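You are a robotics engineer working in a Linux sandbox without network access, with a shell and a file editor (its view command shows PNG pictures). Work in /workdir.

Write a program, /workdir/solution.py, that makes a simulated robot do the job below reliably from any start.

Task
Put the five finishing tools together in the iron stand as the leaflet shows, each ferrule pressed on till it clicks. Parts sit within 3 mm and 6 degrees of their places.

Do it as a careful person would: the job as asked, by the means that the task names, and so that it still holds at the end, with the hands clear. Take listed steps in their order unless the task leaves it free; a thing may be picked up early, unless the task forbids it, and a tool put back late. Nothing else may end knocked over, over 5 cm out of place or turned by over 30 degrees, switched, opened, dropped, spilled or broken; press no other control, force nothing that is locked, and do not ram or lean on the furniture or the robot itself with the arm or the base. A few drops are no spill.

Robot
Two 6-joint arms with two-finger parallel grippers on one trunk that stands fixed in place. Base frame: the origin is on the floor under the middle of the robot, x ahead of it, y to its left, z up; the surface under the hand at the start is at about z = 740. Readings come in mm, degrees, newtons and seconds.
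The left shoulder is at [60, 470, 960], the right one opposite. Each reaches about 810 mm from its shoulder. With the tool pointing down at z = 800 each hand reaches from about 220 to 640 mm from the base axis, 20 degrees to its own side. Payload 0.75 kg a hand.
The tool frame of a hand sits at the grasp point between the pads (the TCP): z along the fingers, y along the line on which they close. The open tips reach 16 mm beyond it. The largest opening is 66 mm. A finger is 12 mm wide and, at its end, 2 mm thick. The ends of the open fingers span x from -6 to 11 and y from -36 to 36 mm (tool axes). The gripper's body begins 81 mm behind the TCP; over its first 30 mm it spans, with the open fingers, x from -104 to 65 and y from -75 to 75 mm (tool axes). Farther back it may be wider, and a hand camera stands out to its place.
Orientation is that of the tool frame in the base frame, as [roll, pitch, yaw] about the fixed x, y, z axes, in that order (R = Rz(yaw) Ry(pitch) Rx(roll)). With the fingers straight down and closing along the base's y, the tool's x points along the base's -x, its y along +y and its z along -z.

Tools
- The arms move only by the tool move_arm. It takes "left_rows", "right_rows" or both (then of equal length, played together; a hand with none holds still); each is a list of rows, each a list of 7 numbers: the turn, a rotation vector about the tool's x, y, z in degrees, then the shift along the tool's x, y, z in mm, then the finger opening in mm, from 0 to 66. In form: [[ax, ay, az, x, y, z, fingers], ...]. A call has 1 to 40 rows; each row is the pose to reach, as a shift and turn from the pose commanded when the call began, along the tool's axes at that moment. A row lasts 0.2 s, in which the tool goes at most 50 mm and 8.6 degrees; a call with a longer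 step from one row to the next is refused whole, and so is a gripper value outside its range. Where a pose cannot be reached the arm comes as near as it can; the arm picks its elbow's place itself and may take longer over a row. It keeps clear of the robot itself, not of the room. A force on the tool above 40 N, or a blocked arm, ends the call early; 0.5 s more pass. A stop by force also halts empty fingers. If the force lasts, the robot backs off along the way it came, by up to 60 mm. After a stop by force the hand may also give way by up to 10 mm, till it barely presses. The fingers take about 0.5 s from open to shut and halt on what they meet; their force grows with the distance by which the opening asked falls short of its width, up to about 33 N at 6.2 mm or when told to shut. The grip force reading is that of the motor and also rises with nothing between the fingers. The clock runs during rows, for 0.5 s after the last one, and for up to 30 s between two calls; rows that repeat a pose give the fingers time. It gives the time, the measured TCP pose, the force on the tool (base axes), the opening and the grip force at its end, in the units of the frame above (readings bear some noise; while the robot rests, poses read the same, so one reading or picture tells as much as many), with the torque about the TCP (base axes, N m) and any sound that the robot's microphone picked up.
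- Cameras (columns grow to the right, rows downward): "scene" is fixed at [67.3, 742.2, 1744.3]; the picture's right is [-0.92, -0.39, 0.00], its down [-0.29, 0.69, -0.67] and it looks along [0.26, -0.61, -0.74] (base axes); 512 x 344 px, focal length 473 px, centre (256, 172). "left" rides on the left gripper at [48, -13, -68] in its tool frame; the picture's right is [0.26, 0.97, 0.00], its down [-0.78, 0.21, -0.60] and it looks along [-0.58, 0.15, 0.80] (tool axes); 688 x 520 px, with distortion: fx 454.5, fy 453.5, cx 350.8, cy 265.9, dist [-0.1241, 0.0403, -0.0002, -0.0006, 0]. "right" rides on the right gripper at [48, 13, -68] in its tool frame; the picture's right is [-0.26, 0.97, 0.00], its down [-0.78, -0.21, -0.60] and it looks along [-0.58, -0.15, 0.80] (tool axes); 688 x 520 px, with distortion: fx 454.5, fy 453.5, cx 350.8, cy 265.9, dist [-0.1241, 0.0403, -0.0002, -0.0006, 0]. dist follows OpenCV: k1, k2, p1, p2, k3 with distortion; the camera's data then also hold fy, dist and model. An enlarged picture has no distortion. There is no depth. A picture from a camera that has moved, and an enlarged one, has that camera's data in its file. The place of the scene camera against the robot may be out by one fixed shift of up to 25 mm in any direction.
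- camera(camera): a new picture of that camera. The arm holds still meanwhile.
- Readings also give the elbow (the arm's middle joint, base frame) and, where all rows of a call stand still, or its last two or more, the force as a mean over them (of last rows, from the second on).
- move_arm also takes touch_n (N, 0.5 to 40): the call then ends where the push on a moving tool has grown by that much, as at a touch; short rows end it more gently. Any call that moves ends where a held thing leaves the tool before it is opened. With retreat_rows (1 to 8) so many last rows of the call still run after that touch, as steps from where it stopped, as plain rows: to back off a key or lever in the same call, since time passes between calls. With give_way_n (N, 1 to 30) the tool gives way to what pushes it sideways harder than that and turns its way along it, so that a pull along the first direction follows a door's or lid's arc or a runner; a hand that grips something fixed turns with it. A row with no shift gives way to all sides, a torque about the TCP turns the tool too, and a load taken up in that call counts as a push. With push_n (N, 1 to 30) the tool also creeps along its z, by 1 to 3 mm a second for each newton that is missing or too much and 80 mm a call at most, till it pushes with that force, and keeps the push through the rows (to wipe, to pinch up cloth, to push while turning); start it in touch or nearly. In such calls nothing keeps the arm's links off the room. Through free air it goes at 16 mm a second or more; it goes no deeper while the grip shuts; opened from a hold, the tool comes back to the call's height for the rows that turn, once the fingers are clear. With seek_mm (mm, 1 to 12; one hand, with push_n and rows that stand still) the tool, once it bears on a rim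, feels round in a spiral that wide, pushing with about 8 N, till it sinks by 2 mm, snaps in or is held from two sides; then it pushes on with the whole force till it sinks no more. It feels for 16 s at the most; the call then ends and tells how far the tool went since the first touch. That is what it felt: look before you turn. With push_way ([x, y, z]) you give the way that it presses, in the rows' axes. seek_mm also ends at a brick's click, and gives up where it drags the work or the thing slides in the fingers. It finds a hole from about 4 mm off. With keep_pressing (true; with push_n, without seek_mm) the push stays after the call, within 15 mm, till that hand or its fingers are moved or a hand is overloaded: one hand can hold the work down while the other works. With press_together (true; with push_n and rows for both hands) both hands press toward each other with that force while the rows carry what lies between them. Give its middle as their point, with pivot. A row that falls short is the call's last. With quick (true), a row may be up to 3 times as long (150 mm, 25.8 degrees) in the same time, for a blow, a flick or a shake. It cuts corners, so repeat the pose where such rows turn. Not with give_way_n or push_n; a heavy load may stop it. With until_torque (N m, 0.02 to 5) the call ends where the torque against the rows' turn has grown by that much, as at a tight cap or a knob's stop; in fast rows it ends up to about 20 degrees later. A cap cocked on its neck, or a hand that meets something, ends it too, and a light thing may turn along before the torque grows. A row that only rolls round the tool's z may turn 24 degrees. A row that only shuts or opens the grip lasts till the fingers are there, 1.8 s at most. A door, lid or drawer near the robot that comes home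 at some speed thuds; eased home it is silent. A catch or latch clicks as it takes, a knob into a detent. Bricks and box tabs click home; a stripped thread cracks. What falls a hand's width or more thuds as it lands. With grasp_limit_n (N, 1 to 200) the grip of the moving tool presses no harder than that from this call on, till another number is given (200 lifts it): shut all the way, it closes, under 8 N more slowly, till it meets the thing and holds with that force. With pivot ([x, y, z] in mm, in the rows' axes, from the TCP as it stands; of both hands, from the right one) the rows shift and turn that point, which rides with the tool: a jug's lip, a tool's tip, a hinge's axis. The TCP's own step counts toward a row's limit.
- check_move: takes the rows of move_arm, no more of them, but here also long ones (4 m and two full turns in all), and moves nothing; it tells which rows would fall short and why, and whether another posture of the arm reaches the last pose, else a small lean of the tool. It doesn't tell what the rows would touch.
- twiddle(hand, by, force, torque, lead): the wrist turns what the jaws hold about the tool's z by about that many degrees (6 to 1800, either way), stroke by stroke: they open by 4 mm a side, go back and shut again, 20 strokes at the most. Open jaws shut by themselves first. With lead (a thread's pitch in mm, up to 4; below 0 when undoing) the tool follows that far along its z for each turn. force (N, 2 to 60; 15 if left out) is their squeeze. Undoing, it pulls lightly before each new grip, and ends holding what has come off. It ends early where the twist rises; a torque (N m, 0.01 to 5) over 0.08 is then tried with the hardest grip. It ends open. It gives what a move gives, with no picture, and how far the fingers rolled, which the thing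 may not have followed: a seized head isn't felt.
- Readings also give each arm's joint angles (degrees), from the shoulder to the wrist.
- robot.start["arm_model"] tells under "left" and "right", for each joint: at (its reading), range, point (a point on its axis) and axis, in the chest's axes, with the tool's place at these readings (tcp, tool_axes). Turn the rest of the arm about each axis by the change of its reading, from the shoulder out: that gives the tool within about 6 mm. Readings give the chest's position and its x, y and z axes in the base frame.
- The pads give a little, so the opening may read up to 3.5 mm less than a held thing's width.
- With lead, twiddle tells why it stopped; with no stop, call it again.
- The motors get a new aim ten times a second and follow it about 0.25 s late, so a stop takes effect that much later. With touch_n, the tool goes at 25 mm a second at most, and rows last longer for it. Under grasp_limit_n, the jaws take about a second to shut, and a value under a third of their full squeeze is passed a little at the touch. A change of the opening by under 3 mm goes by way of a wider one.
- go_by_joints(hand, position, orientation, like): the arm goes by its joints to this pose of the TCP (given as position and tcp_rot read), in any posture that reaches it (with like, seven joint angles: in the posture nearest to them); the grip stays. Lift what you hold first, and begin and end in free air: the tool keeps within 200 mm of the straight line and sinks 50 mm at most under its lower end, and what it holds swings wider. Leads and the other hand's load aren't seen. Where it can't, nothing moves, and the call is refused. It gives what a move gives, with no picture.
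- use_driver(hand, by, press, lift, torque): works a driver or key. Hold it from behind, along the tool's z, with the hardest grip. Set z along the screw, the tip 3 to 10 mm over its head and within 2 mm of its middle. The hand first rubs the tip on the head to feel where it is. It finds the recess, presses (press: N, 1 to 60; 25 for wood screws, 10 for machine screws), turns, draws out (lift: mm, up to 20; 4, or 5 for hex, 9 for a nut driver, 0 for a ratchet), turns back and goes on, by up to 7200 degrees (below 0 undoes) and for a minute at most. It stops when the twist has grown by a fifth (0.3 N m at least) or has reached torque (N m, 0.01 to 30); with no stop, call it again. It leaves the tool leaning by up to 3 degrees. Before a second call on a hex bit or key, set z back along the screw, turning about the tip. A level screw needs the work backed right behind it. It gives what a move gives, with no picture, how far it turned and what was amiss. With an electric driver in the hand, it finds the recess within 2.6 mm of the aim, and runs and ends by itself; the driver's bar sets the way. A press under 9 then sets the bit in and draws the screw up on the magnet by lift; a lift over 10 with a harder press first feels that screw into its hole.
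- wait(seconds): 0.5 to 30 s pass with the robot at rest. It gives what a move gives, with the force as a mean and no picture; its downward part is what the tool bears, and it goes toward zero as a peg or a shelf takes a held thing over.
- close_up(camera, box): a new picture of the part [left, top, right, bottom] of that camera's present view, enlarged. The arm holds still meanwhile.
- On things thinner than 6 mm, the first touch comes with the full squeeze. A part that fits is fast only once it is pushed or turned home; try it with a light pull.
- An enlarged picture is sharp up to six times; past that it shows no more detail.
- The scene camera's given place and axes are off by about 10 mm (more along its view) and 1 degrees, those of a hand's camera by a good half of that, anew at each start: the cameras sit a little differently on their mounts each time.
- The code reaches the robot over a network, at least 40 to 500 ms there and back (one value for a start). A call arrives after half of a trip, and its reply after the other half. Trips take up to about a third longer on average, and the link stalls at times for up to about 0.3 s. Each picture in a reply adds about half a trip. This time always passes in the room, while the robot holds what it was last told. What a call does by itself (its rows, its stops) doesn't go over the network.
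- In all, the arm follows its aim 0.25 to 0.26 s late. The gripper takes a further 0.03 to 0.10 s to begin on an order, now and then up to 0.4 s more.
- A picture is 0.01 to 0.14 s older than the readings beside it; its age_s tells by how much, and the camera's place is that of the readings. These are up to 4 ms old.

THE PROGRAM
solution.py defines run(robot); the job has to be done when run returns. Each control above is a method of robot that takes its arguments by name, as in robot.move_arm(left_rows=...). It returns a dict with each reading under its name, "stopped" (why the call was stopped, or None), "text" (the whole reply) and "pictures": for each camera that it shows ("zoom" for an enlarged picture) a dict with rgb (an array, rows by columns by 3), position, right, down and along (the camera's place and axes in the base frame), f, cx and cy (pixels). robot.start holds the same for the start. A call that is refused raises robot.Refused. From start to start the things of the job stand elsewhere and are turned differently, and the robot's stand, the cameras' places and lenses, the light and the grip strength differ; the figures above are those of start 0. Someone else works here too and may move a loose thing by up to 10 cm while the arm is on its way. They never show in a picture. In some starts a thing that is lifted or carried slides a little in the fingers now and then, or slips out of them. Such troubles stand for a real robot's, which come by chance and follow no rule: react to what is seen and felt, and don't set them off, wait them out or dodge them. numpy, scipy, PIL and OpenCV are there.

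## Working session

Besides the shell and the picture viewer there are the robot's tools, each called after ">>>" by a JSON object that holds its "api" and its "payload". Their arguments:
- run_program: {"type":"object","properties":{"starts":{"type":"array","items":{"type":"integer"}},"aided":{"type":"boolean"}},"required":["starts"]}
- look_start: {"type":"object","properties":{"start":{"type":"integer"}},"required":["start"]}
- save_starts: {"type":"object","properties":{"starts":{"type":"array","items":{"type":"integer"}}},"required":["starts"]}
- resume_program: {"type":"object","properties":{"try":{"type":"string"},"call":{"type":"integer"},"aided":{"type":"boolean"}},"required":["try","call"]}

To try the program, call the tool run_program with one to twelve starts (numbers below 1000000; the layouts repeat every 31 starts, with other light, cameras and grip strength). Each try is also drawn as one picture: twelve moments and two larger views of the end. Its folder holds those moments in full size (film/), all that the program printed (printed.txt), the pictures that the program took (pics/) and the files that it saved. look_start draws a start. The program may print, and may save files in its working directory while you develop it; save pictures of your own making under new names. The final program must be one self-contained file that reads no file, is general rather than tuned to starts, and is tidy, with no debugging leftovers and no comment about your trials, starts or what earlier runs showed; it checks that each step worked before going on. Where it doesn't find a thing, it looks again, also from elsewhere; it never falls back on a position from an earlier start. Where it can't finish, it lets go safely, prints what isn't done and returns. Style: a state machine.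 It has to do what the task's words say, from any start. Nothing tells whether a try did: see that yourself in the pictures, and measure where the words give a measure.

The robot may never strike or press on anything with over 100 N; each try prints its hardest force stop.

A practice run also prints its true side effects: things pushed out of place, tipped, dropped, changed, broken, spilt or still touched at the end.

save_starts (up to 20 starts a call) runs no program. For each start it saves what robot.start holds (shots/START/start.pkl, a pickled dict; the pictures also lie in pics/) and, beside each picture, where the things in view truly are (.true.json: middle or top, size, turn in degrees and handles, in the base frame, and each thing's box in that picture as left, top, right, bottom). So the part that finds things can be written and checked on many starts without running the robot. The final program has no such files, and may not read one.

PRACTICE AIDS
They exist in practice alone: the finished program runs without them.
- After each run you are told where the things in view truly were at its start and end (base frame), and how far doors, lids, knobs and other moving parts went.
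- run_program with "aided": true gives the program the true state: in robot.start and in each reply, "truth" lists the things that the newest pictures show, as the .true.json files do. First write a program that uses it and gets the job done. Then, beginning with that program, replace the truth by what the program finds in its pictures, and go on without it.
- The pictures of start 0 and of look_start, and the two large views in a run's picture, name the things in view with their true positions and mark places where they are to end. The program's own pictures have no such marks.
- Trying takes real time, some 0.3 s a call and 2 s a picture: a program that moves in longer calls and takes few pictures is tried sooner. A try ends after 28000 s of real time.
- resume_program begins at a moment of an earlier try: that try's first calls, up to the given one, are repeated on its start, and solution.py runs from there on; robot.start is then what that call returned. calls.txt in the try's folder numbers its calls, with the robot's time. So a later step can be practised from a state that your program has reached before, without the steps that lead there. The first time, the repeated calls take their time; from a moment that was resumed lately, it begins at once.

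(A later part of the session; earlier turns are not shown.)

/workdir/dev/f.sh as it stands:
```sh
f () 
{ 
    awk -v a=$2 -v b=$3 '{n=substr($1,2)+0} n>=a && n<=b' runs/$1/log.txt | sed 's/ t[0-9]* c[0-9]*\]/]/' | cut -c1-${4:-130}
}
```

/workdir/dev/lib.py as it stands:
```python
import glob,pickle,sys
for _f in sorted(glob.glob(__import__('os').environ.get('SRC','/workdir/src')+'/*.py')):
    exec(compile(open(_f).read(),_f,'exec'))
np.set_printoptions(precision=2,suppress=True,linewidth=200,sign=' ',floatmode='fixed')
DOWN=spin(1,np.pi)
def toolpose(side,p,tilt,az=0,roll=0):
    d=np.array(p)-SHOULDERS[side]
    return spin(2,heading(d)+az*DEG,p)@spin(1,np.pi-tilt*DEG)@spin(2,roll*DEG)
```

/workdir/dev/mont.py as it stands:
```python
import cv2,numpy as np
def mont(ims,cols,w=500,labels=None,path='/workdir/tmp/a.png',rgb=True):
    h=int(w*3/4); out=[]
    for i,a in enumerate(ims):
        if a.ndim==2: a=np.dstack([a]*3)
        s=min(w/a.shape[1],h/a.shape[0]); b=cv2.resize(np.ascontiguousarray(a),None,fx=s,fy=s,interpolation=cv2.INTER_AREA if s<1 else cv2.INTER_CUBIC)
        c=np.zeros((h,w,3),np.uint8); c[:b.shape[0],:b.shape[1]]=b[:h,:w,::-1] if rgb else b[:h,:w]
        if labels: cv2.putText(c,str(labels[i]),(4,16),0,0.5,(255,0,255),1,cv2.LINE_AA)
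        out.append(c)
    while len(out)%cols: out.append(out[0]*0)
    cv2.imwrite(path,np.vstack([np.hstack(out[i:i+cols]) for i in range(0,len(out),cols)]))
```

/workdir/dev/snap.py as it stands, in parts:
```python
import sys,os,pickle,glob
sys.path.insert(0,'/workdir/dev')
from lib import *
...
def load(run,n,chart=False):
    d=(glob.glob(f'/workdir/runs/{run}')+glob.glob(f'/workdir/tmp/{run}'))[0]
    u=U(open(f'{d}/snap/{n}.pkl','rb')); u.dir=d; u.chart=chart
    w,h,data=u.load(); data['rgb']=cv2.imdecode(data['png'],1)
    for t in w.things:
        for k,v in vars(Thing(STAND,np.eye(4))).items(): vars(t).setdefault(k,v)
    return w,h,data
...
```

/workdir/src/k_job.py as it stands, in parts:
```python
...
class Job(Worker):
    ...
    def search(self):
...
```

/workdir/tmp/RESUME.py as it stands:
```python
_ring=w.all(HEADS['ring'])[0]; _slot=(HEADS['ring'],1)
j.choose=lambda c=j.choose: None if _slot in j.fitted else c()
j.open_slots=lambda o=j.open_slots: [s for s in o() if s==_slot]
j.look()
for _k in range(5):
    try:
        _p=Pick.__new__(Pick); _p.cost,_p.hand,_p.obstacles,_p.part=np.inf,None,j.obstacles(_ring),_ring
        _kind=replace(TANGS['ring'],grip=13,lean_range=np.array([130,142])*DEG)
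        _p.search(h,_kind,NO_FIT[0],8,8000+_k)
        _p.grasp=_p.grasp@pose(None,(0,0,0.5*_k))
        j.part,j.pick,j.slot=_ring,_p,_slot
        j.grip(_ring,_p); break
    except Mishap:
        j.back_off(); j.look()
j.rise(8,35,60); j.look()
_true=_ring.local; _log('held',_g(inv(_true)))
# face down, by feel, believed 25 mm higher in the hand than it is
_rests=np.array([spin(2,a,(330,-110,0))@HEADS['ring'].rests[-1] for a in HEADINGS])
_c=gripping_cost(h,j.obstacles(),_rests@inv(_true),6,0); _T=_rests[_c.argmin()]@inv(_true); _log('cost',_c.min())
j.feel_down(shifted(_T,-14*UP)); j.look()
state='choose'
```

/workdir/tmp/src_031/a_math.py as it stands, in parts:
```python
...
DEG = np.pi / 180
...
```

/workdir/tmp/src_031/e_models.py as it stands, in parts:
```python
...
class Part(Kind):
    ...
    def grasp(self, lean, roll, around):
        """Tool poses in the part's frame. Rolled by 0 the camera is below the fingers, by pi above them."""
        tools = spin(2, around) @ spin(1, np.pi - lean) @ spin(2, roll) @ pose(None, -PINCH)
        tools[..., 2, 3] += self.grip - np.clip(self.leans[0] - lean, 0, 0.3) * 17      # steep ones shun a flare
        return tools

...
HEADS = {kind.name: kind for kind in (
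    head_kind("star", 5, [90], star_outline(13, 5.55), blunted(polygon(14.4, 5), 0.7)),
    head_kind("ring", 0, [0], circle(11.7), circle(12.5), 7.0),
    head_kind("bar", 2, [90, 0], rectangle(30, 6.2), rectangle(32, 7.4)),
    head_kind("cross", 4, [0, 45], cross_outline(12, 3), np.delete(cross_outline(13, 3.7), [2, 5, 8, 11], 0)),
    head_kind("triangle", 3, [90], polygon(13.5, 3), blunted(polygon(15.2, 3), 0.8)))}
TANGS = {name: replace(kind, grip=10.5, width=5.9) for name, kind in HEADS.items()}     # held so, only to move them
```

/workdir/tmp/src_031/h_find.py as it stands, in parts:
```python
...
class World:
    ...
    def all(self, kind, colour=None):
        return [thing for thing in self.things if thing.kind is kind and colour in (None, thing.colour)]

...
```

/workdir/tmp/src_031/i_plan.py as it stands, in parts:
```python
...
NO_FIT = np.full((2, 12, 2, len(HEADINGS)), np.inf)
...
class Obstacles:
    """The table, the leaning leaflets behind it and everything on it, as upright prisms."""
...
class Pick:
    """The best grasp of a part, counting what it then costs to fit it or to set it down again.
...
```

>>> {"api": "resume_program", "payload": {"try": "031_start157", "call": 476}}

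```text
start 157: the program ran to its end; ended at 835 s after 3 calls; force stops 0; side effects: none; picture: runs/036_start157/film.png
truly, at the start (base frame, mm): iron tool stand middle [514.0, 38.0, 757.0], turned -91.0 degrees; red handle middle [449.0, 114.0, 785.0], turned -64.0 degrees; star head middle [606.0, -228.0, 749.0], turned -5.0 degrees; yellow handle middle [578.0, 224.0, 785.0], turned -41.0 degrees; ring head middle [257.0, -13.0, 748.0], turned 12.0 degrees; green handle middle [448.0, 230.0, 785.0], turned -108.0 degrees; bar head middle [569.0, -128.0, 746.0], turned -97.0 degrees; blue handle middle [429.0, 168.0, 785.0], turned -84.0 degrees; cross head middle [376.0, -31.0, 748.0], turned 176.0 degrees; white handle middle [415.0, 65.0, 785.0], turned 73.0 degrees; triangle head middle [509.0, -228.0, 750.0], turned 61.0 degrees; ferrule middle [339.0, 53.0, 747.0], turned -171.0 degrees; ferrule middle [580.0, 107.0, 747.0], turned -154.0 degrees; ferrule middle [377.0, 286.0, 747.0], turned -133.0 degrees; ferrule middle [358.0, -267.0, 747.0], turned -116.0 degrees; ferrule middle [375.0, 118.0, 747.0], turned -133.0 degrees
truly, at the end (base frame, mm): iron tool stand middle [514.0, 38.0, 757.0], turned -91.0 degrees; star head middle [515.0, 137.0, 845.0], turned 124.0 degrees; yellow handle middle [515.0, 88.0, 795.0], turned -147.0 degrees; ring head middle [257.0, -13.0, 748.0], turned 12.0 degrees; green handle middle [514.0, 38.0, 795.0], turned -134.0 degrees; bar head middle [304.0, 147.0, 747.0], turned 0.0 degrees; blue handle middle [513.0, -11.0, 795.0], turned 47.0 degrees; cross head middle [376.0, -31.0, 748.0], turned 176.0 degrees; white handle middle [512.0, -61.0, 795.0], turned 55.0 degrees; ferrule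 middle [513.0, -11.0, 833.0], turned 167.0 degrees; ferrule middle [516.0, 138.0, 833.0], turned -164.0 degrees; ferrule middle [514.0, 38.0, 833.0], turned 107.0 degrees; ferrule middle [512.0, -61.0, 833.0], turned -34.0 degrees; ferrule middle [515.0, 88.0, 833.0], turned -142.0 degrees; head block middle [500.0, -170.0, 754.0], turned -90.0 degrees; red wedge middle [435.0, 445.0, 751.0], turned -90.0 degrees
```

```bash
cd /workdir; tail -12 runs/036_start157/log.txt | cut -c1-150; sed -i 's/_kind=replace(TANGS\[.ring.\],grip=13,lean_range=np.array(\[130,142\])\*DEG)/_kind=replace(TANGS["ring"],grip=14,lean_range=np.array([118,142])*DEG)/; s/^        _p.search(h,_kind,NO_FIT\[0\],8,8000+_k)/        for _h in w.hands: _p.search(_h,_kind,NO_FIT[0],8,8000+_k)/; s/^j.rise(8,35,60); j.look()/h=j.hand; j.rise(8,35,60); j.look()/' tmp/RESUME.py; OMP_NUM_THREADS=1 python - <<'EOF'
import sys
sys.path.insert(0,'/workdir/dev')
from snap import *
w,h,d=load('031_start157',109,True); r=w.all(HEADS['ring'])[0]
ob=Obstacles([t for t in w.things if t is not r],w.chart)
for lo in (110,118,125,130):
  for hh in w.hands:
    p=Pick.__new__(Pick); p.cost,p.hand,p.obstacles,p.part=np.inf,None,ob,r
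    p.search(hh,replace(TANGS['ring'],grip=14,lean_range=np.array([lo,142])*DEG),NO_FIT[0],8,8000); print(lo,hh.side,p.cost,p.hand and np.arccos(-p.grasp[2,2])/DEG)
EOF
```

```text
  File "solution.py", line 2951, in run
    try: j.run()
         ~~~~~^^
  File "solution.py", line 2425, in run
    state = state()
  File "solution.py", line 2948, in begin
    globals().update(j=j,w=w,h=h,spy=spy); exec(open('/workdir/tmp/RESUME.py').read(),globals())
                                           ~~~~^^^^^^^^^^^^^^^^^^^^^^^^^^^^^^^^^^^^^^^^^^^^^^^^^
  File "<string>", line 10, in <module>
AttributeError: 'Pick' object has no attribute 'grasp'

[1 t0 c2] END real 0 min
110 left 14.333290192701162 110.11619115107844
110 right inf None
118 left 16.00498703012932 118.52132261565772
118 right inf None
125 left 16.913664795592993 125.93991071542344
125 right inf None
130 left 42.717313239910496 130.25105693543182
130 right inf None
```

>>> {"api": "resume_program", "payload": {"try": "031_start157", "call": 476}}

```text
start 157: the program ran to its end; ended at 969 s after 79 calls; force stops 0; side effects: none; picture: runs/037_start157/film.png
truly, at the start (base frame, mm): iron tool stand middle [514.0, 38.0, 757.0], turned -91.0 degrees; red handle middle [449.0, 114.0, 785.0], turned -64.0 degrees; star head middle [606.0, -228.0, 749.0], turned -5.0 degrees; yellow handle middle [578.0, 224.0, 785.0], turned -41.0 degrees; ring head middle [257.0, -13.0, 748.0], turned 12.0 degrees; green handle middle [448.0, 230.0, 785.0], turned -108.0 degrees; bar head middle [569.0, -128.0, 746.0], turned -97.0 degrees; blue handle middle [429.0, 168.0, 785.0], turned -84.0 degrees; cross head middle [376.0, -31.0, 748.0], turned 176.0 degrees; white handle middle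 [415.0, 65.0, 785.0], turned 73.0 degrees; triangle head middle [509.0, -228.0, 750.0], turned 61.0 degrees; ferrule middle [339.0, 53.0, 747.0], turned -171.0 degrees; ferrule middle [580.0, 107.0, 747.0], turned -154.0 degrees; ferrule middle [377.0, 286.0, 747.0], turned -133.0 degrees; ferrule middle [358.0, -267.0, 747.0], turned -116.0 degrees; ferrule middle [375.0, 118.0, 747.0], turned -133.0 degrees
truly, at the end (base frame, mm): iron tool stand middle [514.0, 38.0, 757.0], turned -91.0 degrees; red handle middle [516.0, 138.0, 795.0], turned -58.0 degrees; star head middle [515.0, 137.0, 845.0], turned 124.0 degrees; yellow handle middle [515.0, 88.0, 795.0], turned -147.0 degrees; ring head middle [515.0, 89.0, 845.0], turned 130.0 degrees; green handle middle [514.0, 38.0, 795.0], turned -134.0 degrees; bar head middle [304.0, 147.0, 747.0], turned 0.0 degrees; blue handle middle [513.0, -11.0, 795.0], turned 47.0 degrees; cross head middle [376.0, -31.0, 748.0], turned 176.0 degrees; white handle middle [512.0, -61.0, 795.0], turned 55.0 degrees; triangle head middle [509.0, -228.0, 750.0], turned 61.0 degrees; ferrule middle [513.0, -11.0, 833.0], turned 167.0 degrees; ferrule middle [516.0, 138.0, 833.0], turned -164.0 degrees; ferrule middle [514.0, 38.0, 833.0], turned 107.0 degrees; ferrule middle [512.0, -61.0, 833.0], turned -34.0 degrees; ferrule middle [515.0, 88.0, 833.0], turned -142.0 degrees
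truly, parts that move: brown mailer lid turns from 90 (shut) to 0 (open) degrees: -0 at the start, -0 to -0 on the way, -0 at the end; brown mailer left back ear turns from 90 (shut) to 0 (open) degrees: 0 at the start, 0 to 0 on the way, 0 at the end; brown mailer left lid wing turns from 90 (shut) to 0 (open) degrees: 0 at the start, 0 to 0 on the way, 0 at the end; brown mailer left front ear turns from 90 (shut) to 0 (open) degrees: -0 at the start, -0 to -0 on the way, -0 at the end
Not done: the green tool's bar, the blue tool's cross, the white tool's triangle
```

```bash
cd /workdir; . dev/f.sh; f 037_start157 0 400 140 | grep -v "steer" | head -110
```

```text
[0] resumed [ 0.2 -0.6  0.5 -0.1 -0.1 -0.1]
[0] resumed [ 0.1  0.1 -0.2 -0.3  0.3  0.6]
[1]  pic1 wide r bar:0.69/0.2 cros:0.83/0.1 ring:0.69/0.0
[4]  pic2 wide l stan:0.84/0.2 cros:0.76/0.7 ring:0.84/0.1
[5]  pic3 zoom l ring:0.73/0.1
[5]   ident ring [259.2 -12.4 747.8] 3 | 11.6 14.6 5.3 12.7 7.9
[7]  pic4 wide l cros:0.71/0.2 ring:0.74/0.2
[20]   width 4.6
[24]  pic5 wide l cros:0.87/0.1 ring*:x0
[24] held lean 117 cant -0
[24] cost inf
[24] MISHAP travel there is no way
[24] RECOVER 
[26] WEIGH_UP 
[27]  pic6 zoom l ring*:x0
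[27]   ident ring [259.6 -12.1 840.9] 3 | 11.6 14.6 5.3 12.7 7.9
[27]   turn cost inf lean 117 cant -0 pinch at [-3.1  0.3 15.7]
[27] RELAY 
[27]   turn cost inf lean 117 cant -0 pinch at [-3.1  0.3 15.7]
[27]   set down [372.3 111.2 742.2]
[29]  pic7 wide l stan:0.90/0.1 bar:0.69/0.1 ring*:x0
[32]   press 5.7 went 4.3 [-0.0 -0.9 -0.0  0.0  0.0  0.1] F [-7.1 10.8  5.1]
[33]   press 1.5 went 0.4 [-0.2 -0.6  0.4  0.1 -0.0  0.1] F [-0.5 -0.6 -1.1]
[39]  pic8 wide l stan:0.69/0.2 bar:0.69/0.1 ring:0.78/5.9
[39] CHOOSE 
[39] PICK ring[381.4 141.5 747.6] left cost 2.5 w13 lean 65f cant 0 slot
[41]  pic9 wide l stan:0.68/0.4 bar:0.75/0.3 cros:0.80/2.8 ring:0.79/0.4
[42]  pic10 zoom l ring:0.76/0.1
[42]   ident ring [381.2 141.8 747.6] 4 | 13.8 19.8 4.9 15.4 9.3
[44]  pic11 wide l bar:0.72/0.1 cros:0.85/0.7 ring:0.81/0.1
[51]   width 11.6
[53] WEIGH_UP 
[54]  pic12 zoom l bar:0.70/0.1 cros:0.81/0.5 ring*:0.72/0.3
[54]   ident ring [380.2 143.4 782.1] 5 | 14.8 24.1 3.4 16.8 8.6
[54]   turn cost 1.2 lean 65f cant -0 pinch at [ 0.1  0.0 29.6]
[54] FIT the yellow tool's ring
[56]  pic13 wide l yell^:0.92/0.1 star^:0.76/0.2 ring*:0.77/1.1 ferr^:0.94/0.0
[60]  pic14 zoom l yell^:0.90/0.1 star^:0.69/0.1 ring*:0.72/0.4 ferr^:0.94/0.1 ferr^:0.92/0.0
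[63]   dip [-0.7  1.6 -4.2]
[63] SEAT depth 4.2
[64]   press 5.0 went 5.8 [  0.7  -1.4 -10.0  -0.3  -1.2   0.3] F [-8.7 14.1  3.9]
[65]   press 5.0 went 6.2 [ 0.4 -1.2 -3.8 -0.1 -1.1  0.3] F [-8.5 13.5  4.2]
[66]   press 5.0 went 4.1 [-0.2 -1.2  0.3  0.0 -0.6  0.2] F [-4.8  8.5  3.6]
[67]   press 2.5 went 0.2 [-0.9 -0.0  0.5  0.2 -0.5  0.4] F [-4.2  7.4  0.4]
[68] RELEASE depth 20.1
[73] CHECK 
[74]  pic15 wide l stan:0.78/0.4 yell^:0.85/0.1 red^:0.88/0.2 star^:0.73/0.3 ring^:0.77/0.5 ferr^:0.89/0.1 ferr^:0.87/0.1
[75]  pic16 zoom l stan:0.90/0.2 yell^:0.73/0.1 red^:0.92/0.2 star^:0.72/0.3 ring^:0.73/0.5 ferr^:0.90/0.1 ferr^:0.89/0.1 ferr^:0.97/0.2
[75]   fault the yellow tool's ring None [-0.6  0.9 -0.4] tilt 0.3
[75] FINISH 
[77] END real 4 min
```

```bash
cd /workdir && ls && wc -l src/*.py && cat tmp/RESUME && cat tmp/RESUME.py && cat tmp/CAP && cat build.py && ls runs | tail -20
```

```text
build.py
dev
pics
runs
shots
solution.py
src
start0
tmp
   109 src/a_math.py
    87 src/b_shape.py
   147 src/c_view.py
   161 src/d_arm.py
   203 src/e_models.py
   221 src/f_belief.py
   265 src/g_fit.py
   438 src/h_find.py
   386 src/i_plan.py
   346 src/j_skill.py
   453 src/k_job.py
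  2816 total
031_start157 109 choose
_ring=w.all(HEADS['ring'])[0]; _slot=(HEADS['ring'],1)
j.choose=lambda c=j.choose: None if _slot in j.fitted else c()
j.open_slots=lambda o=j.open_slots: [s for s in o() if s==_slot]
j.look()
for _k in range(5):
    try:
        _p=Pick.__new__(Pick); _p.cost,_p.hand,_p.obstacles,_p.part=np.inf,None,j.obstacles(_ring),_ring
        _kind=replace(TANGS["ring"],grip=14,lean_range=np.array([118,142])*DEG)
        for _h in w.hands: _p.search(_h,_kind,NO_FIT[0],8,8000+_k)
        _p.grasp=_p.grasp@pose(None,(0,0,0.5*_k))
        j.part,j.pick,j.slot=_ring,_p,_slot
        j.grip(_ring,_p); break
    except Mishap:
        j.back_off(); j.look()
h=j.hand; j.rise(8,35,60); j.look()
_true=_ring.local; _log('held',_g(inv(_true)))
# face down, by feel, believed 25 mm higher in the hand than it is
_rests=np.array([spin(2,a,(330,-110,0))@HEADS['ring'].rests[-1] for a in HEADINGS])
_c=gripping_cost(h,j.obstacles(),_rests@inv(_true),6,0); _T=_rests[_c.argmin()]@inv(_true); _log('cost',_c.min())
j.feel_down(shifted(_T,-14*UP)); j.look()
state='choose'
75
# python build.py [dev]: concatenates src/*.py into solution.py; dev adds the logger
import glob,sys
text='\n\n'.join(open(f).read() for f in sorted(glob.glob('/workdir/src/*.py')))
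if 'dev' in sys.argv: text+='\n\n'+open('/workdir/dev/devlog.py').read()
if 'resume' in sys.argv: text+='\n\n'+open('/workdir/dev/resume.py').read()
open('/workdir/solution.py','w').write(text)
030_start146
030_start147
031_start148
031_start149
031_start150
031_start151
031_start152
031_start153
031_start154
031_start155
031_start156
031_start157
031_start158
031_start159
032_start157
033_start157
034_start157
035_start157
036_start157
037_start157
```

```bash
cd /workdir && cat src/k_job.py
```

```text
# ---------------------------------------------------------------------------------------------------------------------
# The job, as a state machine: each state does its work and returns the next one
# ---------------------------------------------------------------------------------------------------------------------

# The leaflet's steps. A slot is a kind of part and the number of a socket.
STEPS = [[(HANDLE, k) for k in range(5)], [(FERRULE, k) for k in range(5)],
         *[[(HEADS[TOOLS[k][1]], k) for k in group] for group in ((0, 1, 2), (3, 4))]]
SLOTS = [slot for step in STEPS for slot in step]
SURVEY = [[(470, 70), (480, 230), (560, 130), (570, 320), (460, 410), (320, 380), (310, 220), (310, 60)],
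          [(470, 40), (310, -30), (320, -210), (470, -210), (600, -230), (570, -60)]]
MOST_STATES, MOST_MISHAPS, MOST_SEARCHES, MOST_SHOVES, MOST_MENDS, MOST_REVIEWS = 700, 40, 3, 8, 5, 6


def slot_name(kind, k):
    return f"the {TOOLS[k][0]} tool's {kind.name}"


def suits(part, slot):
    return part.kind is slot[0] and (part.kind is not HANDLE or part.colour == COLOURS[slot[1]])


def upright(T, origin):
    return pose(turn_onto(T[:3, 2], UP) @ T[:3, :3], origin)


class Job(Worker):
    def __init__(self, robot):
        super().__init__(robot)
        self.fitted = {}                            # the part in each slot that is filled
        self.faults = {}                            # what was amiss with each at its last check
        self.mends = dict.fromkeys(SLOTS, 0)
        self.shots = []                             # the pictures that the chart is carved from
        self.reachable = set()                      # the parts that are known not to get out of reach
        self.part = self.pick = None                # the part at hand and its grasp
        self.slot = self.turn = None                # where it is to go, and in which of the turns that look alike
        self.mishaps = self.searches = self.shoves = self.reviews = self.stand_doubts = 0

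    def run(self):
        state = self.begin
        for _ in range(MOST_STATES):
            try:
                state = state()
            except (Mishap, self.robot.Refused):
                self.mishaps += 1
                state = self.recover if self.mishaps <= MOST_MISHAPS else None
            if state is None:
                break
        self.finish()

    # What belongs where

    def planned_place(self, kind, k):
        height = HANDLE.seat + (kind.seat if kind is not HANDLE else 0)
        return self.world.stand.pose @ pose(None, (SOCKETS[k], 0, height))

    def bearers(self, kind, k):
        """The fitted parts under a slot, from the bottom up."""
        return [self.fitted[slot] for slot in SLOTS[:SLOTS.index((kind, k))] if slot[1] == k and slot in self.fitted]

    def place(self, kind, k):
        """Where a part belongs, given where the top of its bearer is."""
        T = self.planned_place(kind, k)
        for bearer in self.bearers(kind, k)[-1:]:
            T[:2, 3] = apply(bearer.pose, 2 * bearer.kind.shape.middle)[:2]
        return T

    def goal(self):
        return self.place(*self.slot) @ self.turn

    def loose(self):
        return [thing for thing in self.world.things if thing.loose]

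    def candidates(self, slot):
        return sorted((part for part in self.loose() if suits(part, slot)), key=lambda part: not part.certain)

    def doubtful(self, part):
        return not part.certain or part.kind.name in HEADS and len(self.world.all(part.kind)) > 1

    def open_slots(self):
        return [slot for slot in SLOTS if slot not in self.fitted]

    def missing(self):
        slots = self.open_slots()
        ferrules = sum(kind is FERRULE for kind, _ in slots)
        return [slot for slot in slots
                if sum(part.certain for part in self.candidates(slot)) < (ferrules if slot[0] is FERRULE else 1)]

    # Finding

    def begin(self):
        for hand in self.hands:
            hand.jump(PARKED)
        return self.survey

    def survey_view(self, thorough=False):
        shot = self.look(thorough)
        for head in [thing for thing in self.loose() if thing.kind.name in HEADS]:
            wanted = head.close_looks < 2 + thorough or thorough and self.doubtful(head)
            if wanted and head in self.world.things and shot.plainly_shows(head):
                self.study(head)
        return shot.shed()

    def survey(self):
        """Looks over the whole table with both hands, and charts it."""
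        shots = []
        for hand, spots in zip(self.hands, SURVEY):
            self.use(hand)
            for spot in spots:
                q, cost = plan_view(hand, self.obstacles(), np.r_[spot, TABLE], 330, -UP)
                if np.isfinite(cost):
                    self.travel(q)
                    shots.append(self.survey_view())
        self.shots = shots
        self.world.draw_chart(shots)
        return self.find_stand

    def find_stand(self):
        """Makes sure of the stand and of the end at which its label is."""
        world = self.world
        for attempt in range(12):
            if world.stand_known:
                world.anchor()
                return self.choose
            if world.stand:
                side = 1 if attempt % 2 else -1
                point = apply(world.stand.pose, [85 * side, 24 * side, 20])
                found = self.go_to_view(point, 260 + 10 * attempt, -UP - side * world.stand.pose[:3, 1])
            else:
                found = self.go_to_view(np.array([430 + 90 * (attempt % 2), 300 - 80 * (attempt // 2), TABLE]), 380)
            if found:
                self.look()
        return None

    def search_views(self):
        """Where to look for missing parts: at doubtful ones, round where one was last known to be, then all over."""
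        for thing in self.loose():
            if self.doubtful(thing):
                yield thing.middle, 220, -UP
                yield thing.middle, 220, -UP - 0.7 * thing.pose[:3, 2] * [1, 1, 0] + [0.2, 0.2, 0]
        if self.hint is not None:
            for step in ((0, 0), (0, 110), (-110, 0), (0, -110), (90, 0)):
                yield np.r_[self.hint[:2] + step, TABLE], 280, -UP
        slant = 0.35 * rz(2.1 * self.searches)[0]
        for spot in itertools.chain(*SURVEY):
            yield np.r_[spot, TABLE] - 90 * slant, 300, slant - UP

    def search(self):
        self.searches += 1
        shots = []
        for view in self.search_views():
            if self.missing() and self.go_to_view(*view):
                shots.append(self.survey_view(thorough=True))
        if not self.fitted:
            self.world.draw_chart(self.shots + shots)
        if not self.missing():
            self.searches = 0
        return self.choose

    # Choosing

    def best_pick(self, part, fits=NO_FIT, obstacles=None, count=3000):
        obstacles = obstacles or self.obstacles(part)
        if part.kind is FERRULE and part.pose[2, 2] < 0.5:      # either end of a lying one may become its top
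            twins = [Thing(FERRULE, part.pose @ T) for T in (np.eye(4), pose(rx(np.pi), 2 * FERRULE.shape.middle))]
            part.local = min(twins, key=lambda twin: Pick(self.hands, obstacles, twin, fits, count).cost).pose
        return Pick(self.hands, obstacles, part, fits, count + self.mishaps)

    def fitting_costs(self, slot, obstacles):
        return [fitting_costs(hand, obstacles, slot[0], self.place(*slot)) for hand in self.hands]

    def take(self, part, pick, slot=None):
        self.part, self.pick, self.slot = part, pick, slot if pick.width == part.kind.width else None
        return self.pick_up

    def choose(self):
        """Chooses the next part of the leaflet's present step, and the grasp for it."""
        world, slots = self.world, self.open_slots()
        if not slots:
            return self.review
        if not world.stand_known:
            return self.find_stand
        step = next([slot for slot in step if slot in slots] for step in STEPS if set(step) & set(slots))
        ready = [slot for slot in step if self.candidates(slot)]
        if self.missing() and self.searches < MOST_SEARCHES + 2 * (not ready):
            return self.search
        if not ready:
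            return None
        state = self.fetch_early() if step[0][0] is HANDLE else None
        if state:
            return state
        options = []
        for slot in ready[:1] if step[0][0] is FERRULE else ready:
            fits = self.fitting_costs(slot, self.obstacles())
            for part in self.candidates(slot):
                pick = self.best_pick(part, fits)
                options.append((pick.cost + 1.5 * (pick.hand is not self.hand), part, pick, slot))
                if options[-1][0] < 6:
                    return self.take(part, pick, slot)
        cost, part, pick, slot = min(options, key=lambda option: option[0])
        return self.take(part, pick, slot) if cost < 16 else self.work_free(part, slot)

    def fetch_early(self):
        """Takes up a part that will be out of reach once the tools stand in the way."""
        tools = [Thing(kind, self.planned_place(kind, k)) for kind, k in STEPS[0] + STEPS[2]]
        for part in self.loose():
            if part.kind is not HANDLE and part.certain and part not in self.reachable:
                stays = [thing for thing in self.world.things if thing.kind is not HANDLE and thing is not part]
                later = Obstacles(stays + tools[:5 if part.kind is FERRULE else 8], self.world.chart)
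                if part.relays < 2 and self.best_pick(part, obstacles=later).cost > 15 + 4 * part.relays:
                    state = self.work_free(part, None)
                    if state:
                        return state
                self.reachable.add(part)
        return None

    def work_free(self, part, slot):
        """Takes up a part that is hard to get at, or first a neighbour that is in the way, or pushes it aside."""
        pick = self.best_pick(part, count=12000)
        hardship = pick.cost - 4 * part.relays
        for other in sorted(self.loose(), key=lambda other: norm(other.middle - part.middle))[1:4]:
            if hardship > 18 and other.relays < 3 and norm(other.middle - part.middle) < 140:
                without = self.best_pick(part, obstacles=self.obstacles(part, other), count=12000)
                if without.cost < min(pick.cost - 5, 35) and self.best_pick(other).cost < min(pick.cost, 35):
                    return self.take(other, self.best_pick(other))
        if hardship + 2 * len(part.failed_grips) > 25 and self.shoves < MOST_SHOVES:
            shove = Shove(self.hands, self.obstacles(part), part, 30000 + self.shoves)
            if shove.cost < hardship - 3:
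                self.part, self.pick, self.slot = part, shove, None
                return self.shove
        return self.take(part, pick, slot) if pick.cost < HOPELESS else None

    # Handling

    def pick_up(self):
        self.turn = None
        self.grip(self.part, self.pick)
        self.rise(8, 35)
        return self.weigh_up

    def shove(self):
        self.shoves, self.searches = self.shoves + 1, 0
        self.push_aside(self.part, self.pick)
        self.look()
        return self.choose

    def weigh_up(self):
        """Sees how the part lies in the hand, and whether it can be fitted so."""
        part = self.part
        if part.kind.name in HEADS:
            self.study(part)
        if part.kind.name not in HEADS or part.misses:
            self.look()
        if part.misses > 1 and part.relays < 3:
            self.slot = None
        return self.fit if self.choose_turn() < 7 + 5 * part.relays else self.relay

    def choose_turn(self):
        """Chooses in which of its like turns the held part is best fitted, and tells the cost of that."""
        part = self.part
        if not self.slot or not suits(part, self.slot):
            return np.inf
        turns = alike(part.kind, np.eye(4))
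        tools = self.place(*self.slot) @ turns @ inv(part.local)
        costs = gripping_cost(self.hand, self.obstacles(), tools, part.kind.width, 0.0)
        self.turn = turns[costs.argmin()]
        return costs.min() + max(blindness(self.hand, part.kind, inv(part.local)) - 2.5, 0)

    def relay(self):
        """Sets the part down where it can be taken up better, unless it can be fitted as well straight away."""
        part, now = self.part, self.obstacles()
        things = [thing for thing in self.world.things if not thing.holder]
        later = Obstacles(things + [Thing(HANDLE, self.planned_place(*slot)) for slot in STEPS[0]], self.world.chart)
        slot = next(slot for slot in self.open_slots() + SLOTS if suits(part, slot))
        cost, rest = plan_relay(self.hands, self.hand, now, later, part.kind, inv(part.local),
                                self.fitting_costs(slot, now))
        if self.choose_turn() < cost + 3:
            return self.fit
        part.relays, self.turn = part.relays + 1, None
        if rest is None:
            self.put_back()
        else:
            self.set_down(rest)
        self.look()
        return self.choose

    def fit(self):
        """Carries the part over its place and enters it."""
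        part, held = self.part, self.part.local
        self.travel(self.hand.joints(shifted(self.goal(), (part.kind.depth + 20) * UP) @ inv(held)))
        if not (self.look().fits.get(self.world.stand) or self.fitted or self.stand_doubts):
            return self.doubt_stand
        if part.shifted_from(held):
            raise Mishap("the held part has shifted")
        self.enter(self.goal)
        return self.seat

    def doubt_stand(self):
        """Looks whether the empty stand is still where it was. If not, puts the part back and finds it anew."""
        stand = self.world.stand
        self.stand_doubts += 1
        for aside in (-70, 70):
            if self.go_to_view(stand.middle + [aside, 0, 0], 360) and self.look().fits.get(stand):
                return self.fit
        self.turn = None
        self.put_back()
        self.world.forget(stand)
        return self.choose

    def depth(self):
        """How deep the held part is in its place, or over it; minus infinity where it is elsewhere."""
        off = None if self.turn is None else (self.part.pose - self.goal())[:3, 3]
        return self.part.kind.depth - off[2] if off is not None and norm(off[:2]) < 6 else -np.inf

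    def seat(self):
        self.push_home(self.goal)
        if self.depth() < self.part.kind.safe_depth and not self.part.clicked:
            raise Mishap("the part sticks")
        return self.release

    def release(self):
        """Leaves the part in its place. All but a ferrule sink home by their own weight."""
        part, left = self.part, self.part.kind.depth - self.depth()
        T = upright(part.pose, self.goal()[:3, 3])
        proud = part.kind is FERRULE and not part.clicked
        self.fitted[self.slot], self.turn = part, None
        self.let_go(shifted(T, proud * np.clip(left, 0, 10) * UP), 6 if proud or left > 2.5 else 1.5, fitted=True)
        return self.check

    # Checking

    def fault(self, slot):
        """What is amiss with a fitted part, if anything."""
        part = self.fitted[slot]
        off = inv(self.planned_place(*slot)) @ part.pose
        if norm(off[:2, 3]) > 5 or off[2, 2] < 0.98 or off[2, 3] > part.kind.depth - 1:
            return "out"
        home = part.clicked or self.mends[slot] > 1 and off[2, 3] < 0.8       # a click may go unheard
        if not home if part.kind is FERRULE else off[2, 3] > 3:
            return "high"
        if part.kind.fold and abs(wrap(heading(off[:2, 0]), 2 * np.pi / part.kind.fold)) > 3 * DEG:
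            return "turned"
        return None

    def inspect(self, slot):
        """Looks at a fitted part from where the hand is, and tells its fault."""
        part = self.fitted[slot]
        seen = self.look().fits.get(part)
        if part.kind is not HANDLE or not seen:
            seen = self.look_closely(part.middle, 40).fits.get(part) or seen
        return self.fault(slot) if seen else "out"

    def check(self):
        """Looks whether the part sits as it should. What is in doubt from close by is judged anew from above."""
        slot = self.slot
        part, fault = self.fitted[slot], self.inspect(slot)
        sidelong = part.kind.fold and unit(self.hand.camera()[:3, 3] - part.middle)[2] < 0.35
        for side in (-0.6, 0.6, 0):
            toward = side * self.world.stand.pose[:3, 1] - UP
            if (sidelong or fault == "out") and self.go_to_view(part.middle, 200, toward):
                self.world.put(part, upright(part.pose, (*self.place(*slot)[:2, 3], part.pose[2, 3])), 3, fitted=True)
                fault, sidelong = self.inspect(slot), False
        self.faults[slot] = fault
        if fault == "out":
            self.hint = part.middle
            self.world.forget(self.fitted.pop(slot))
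        elif fault and self.mends[slot] < MOST_MENDS:
            return self.mend
        return self.choose

    def mend(self):
        """Takes a fitted part again where it sits, to push it home or to turn it right."""
        slot = self.slot
        part = self.part = self.fitted[slot]
        self.mends[slot] += 1
        goal = nearest_alike(part.kind, self.place(*slot), part.pose)
        obstacles, grasps = self.obstacles(part, *self.bearers(*slot)), part.kind.grasps.reshape(-1, 4, 4)
        costs = np.array([sum(gripping_cost(hand, obstacles, T @ grasps, part.kind.width, 0) for T in (part.pose, goal))
                          + blindness(hand, part.kind, grasps) + part.kind.fouling.ravel() for hand in self.hands])
        costs += aversion(part, part.pose @ grasps)
        if not np.isfinite(costs.min()):
            return self.choose
        which, best = np.unravel_index(costs.argmin(), costs.shape)
        width = part.kind.width
        self.grip(part, SimpleNamespace(hand=self.hands[which], grasp=grasps[best], width=width, span=width))
        del self.fitted[slot]
        self.turn = inv(self.place(*slot)) @ goal
        self.look_closely(part.middle, 36)
        if part.kind.fold:
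            start, weights = part.pose, np.diag(1 / tolerance(1.2, 1.5, 2, 1))
            change = gap(start, shifted(self.goal(), UP * max(part.kind.depth - self.depth(), 1.5)))
            for share in np.linspace(0, 1, int(norm(change[3:]) / (7 * DEG)) + 2)[1:]:
                self.steer(nudged(start, share * change) @ inv(part.local), part.local[:3, 3], weights, 6)
        return self.seat

    def review(self):
        """Looks over all five tools once more."""
        self.reviews += 1
        for slot in SLOTS[-5:]:
            head = self.fitted[slot]
            if self.go_to_view(head.middle, 200):
                self.look()
                self.look_closely(head.middle, 40)
            if (head.misses > 1 or self.fault(slot)) and self.mends[slot] < MOST_MENDS and self.reviews < MOST_REVIEWS:
                self.slot = slot
                return self.check
        return None

    # When things go wrong

    def recover(self):
        """Gets clear after a mishap and takes stock."""
        hand, part, world = self.hand, self.hand.load, self.world
        if part and self.depth() > (-25 if hand.slipped else part.kind.safe_depth):
            return self.release
        if hand.slipped:
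            self.hint, hand.load = part.middle, None
            world.forget(part)
        elif part:
            part.troubles += 1
            self.rise(8, 35)
            self.slot = self.slot if part.troubles % 2 else None
            return self.weigh_up
        if hand.opening < 10:
            self.verify(hand.set_fingers(30))
        self.back_off()
        self.look()
        for thing in self.loose():
            if thing.misses > 1:
                world.forget(thing)
        return self.check if self.slot in self.fitted else self.choose if self.shots else self.survey

    def finish(self):
        """Lets go of whatever is held, takes the hands clear and tells what is not done."""
        for _ in range(3):
            try:
                if self.hand.load and self.depth() > self.part.kind.safe_depth:
                    self.release()
                elif self.hand.load and not self.hand.slipped:
                    self.put_back()
                self.hand.load = None
                for hand in sorted(self.hands, key=lambda hand: hand is not self.hand):
                    self.hand = hand
                    self.travel(WITHDRAWN[hand.side])
                break
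            except (Mishap, self.robot.Refused):
                continue
        undone = [slot_name(*slot) for slot in SLOTS if slot not in self.fitted or self.faults.get(slot)]
        if undone:
            print("Not done:", ", ".join(undone))


def run(robot):
    Job(robot).run()
```

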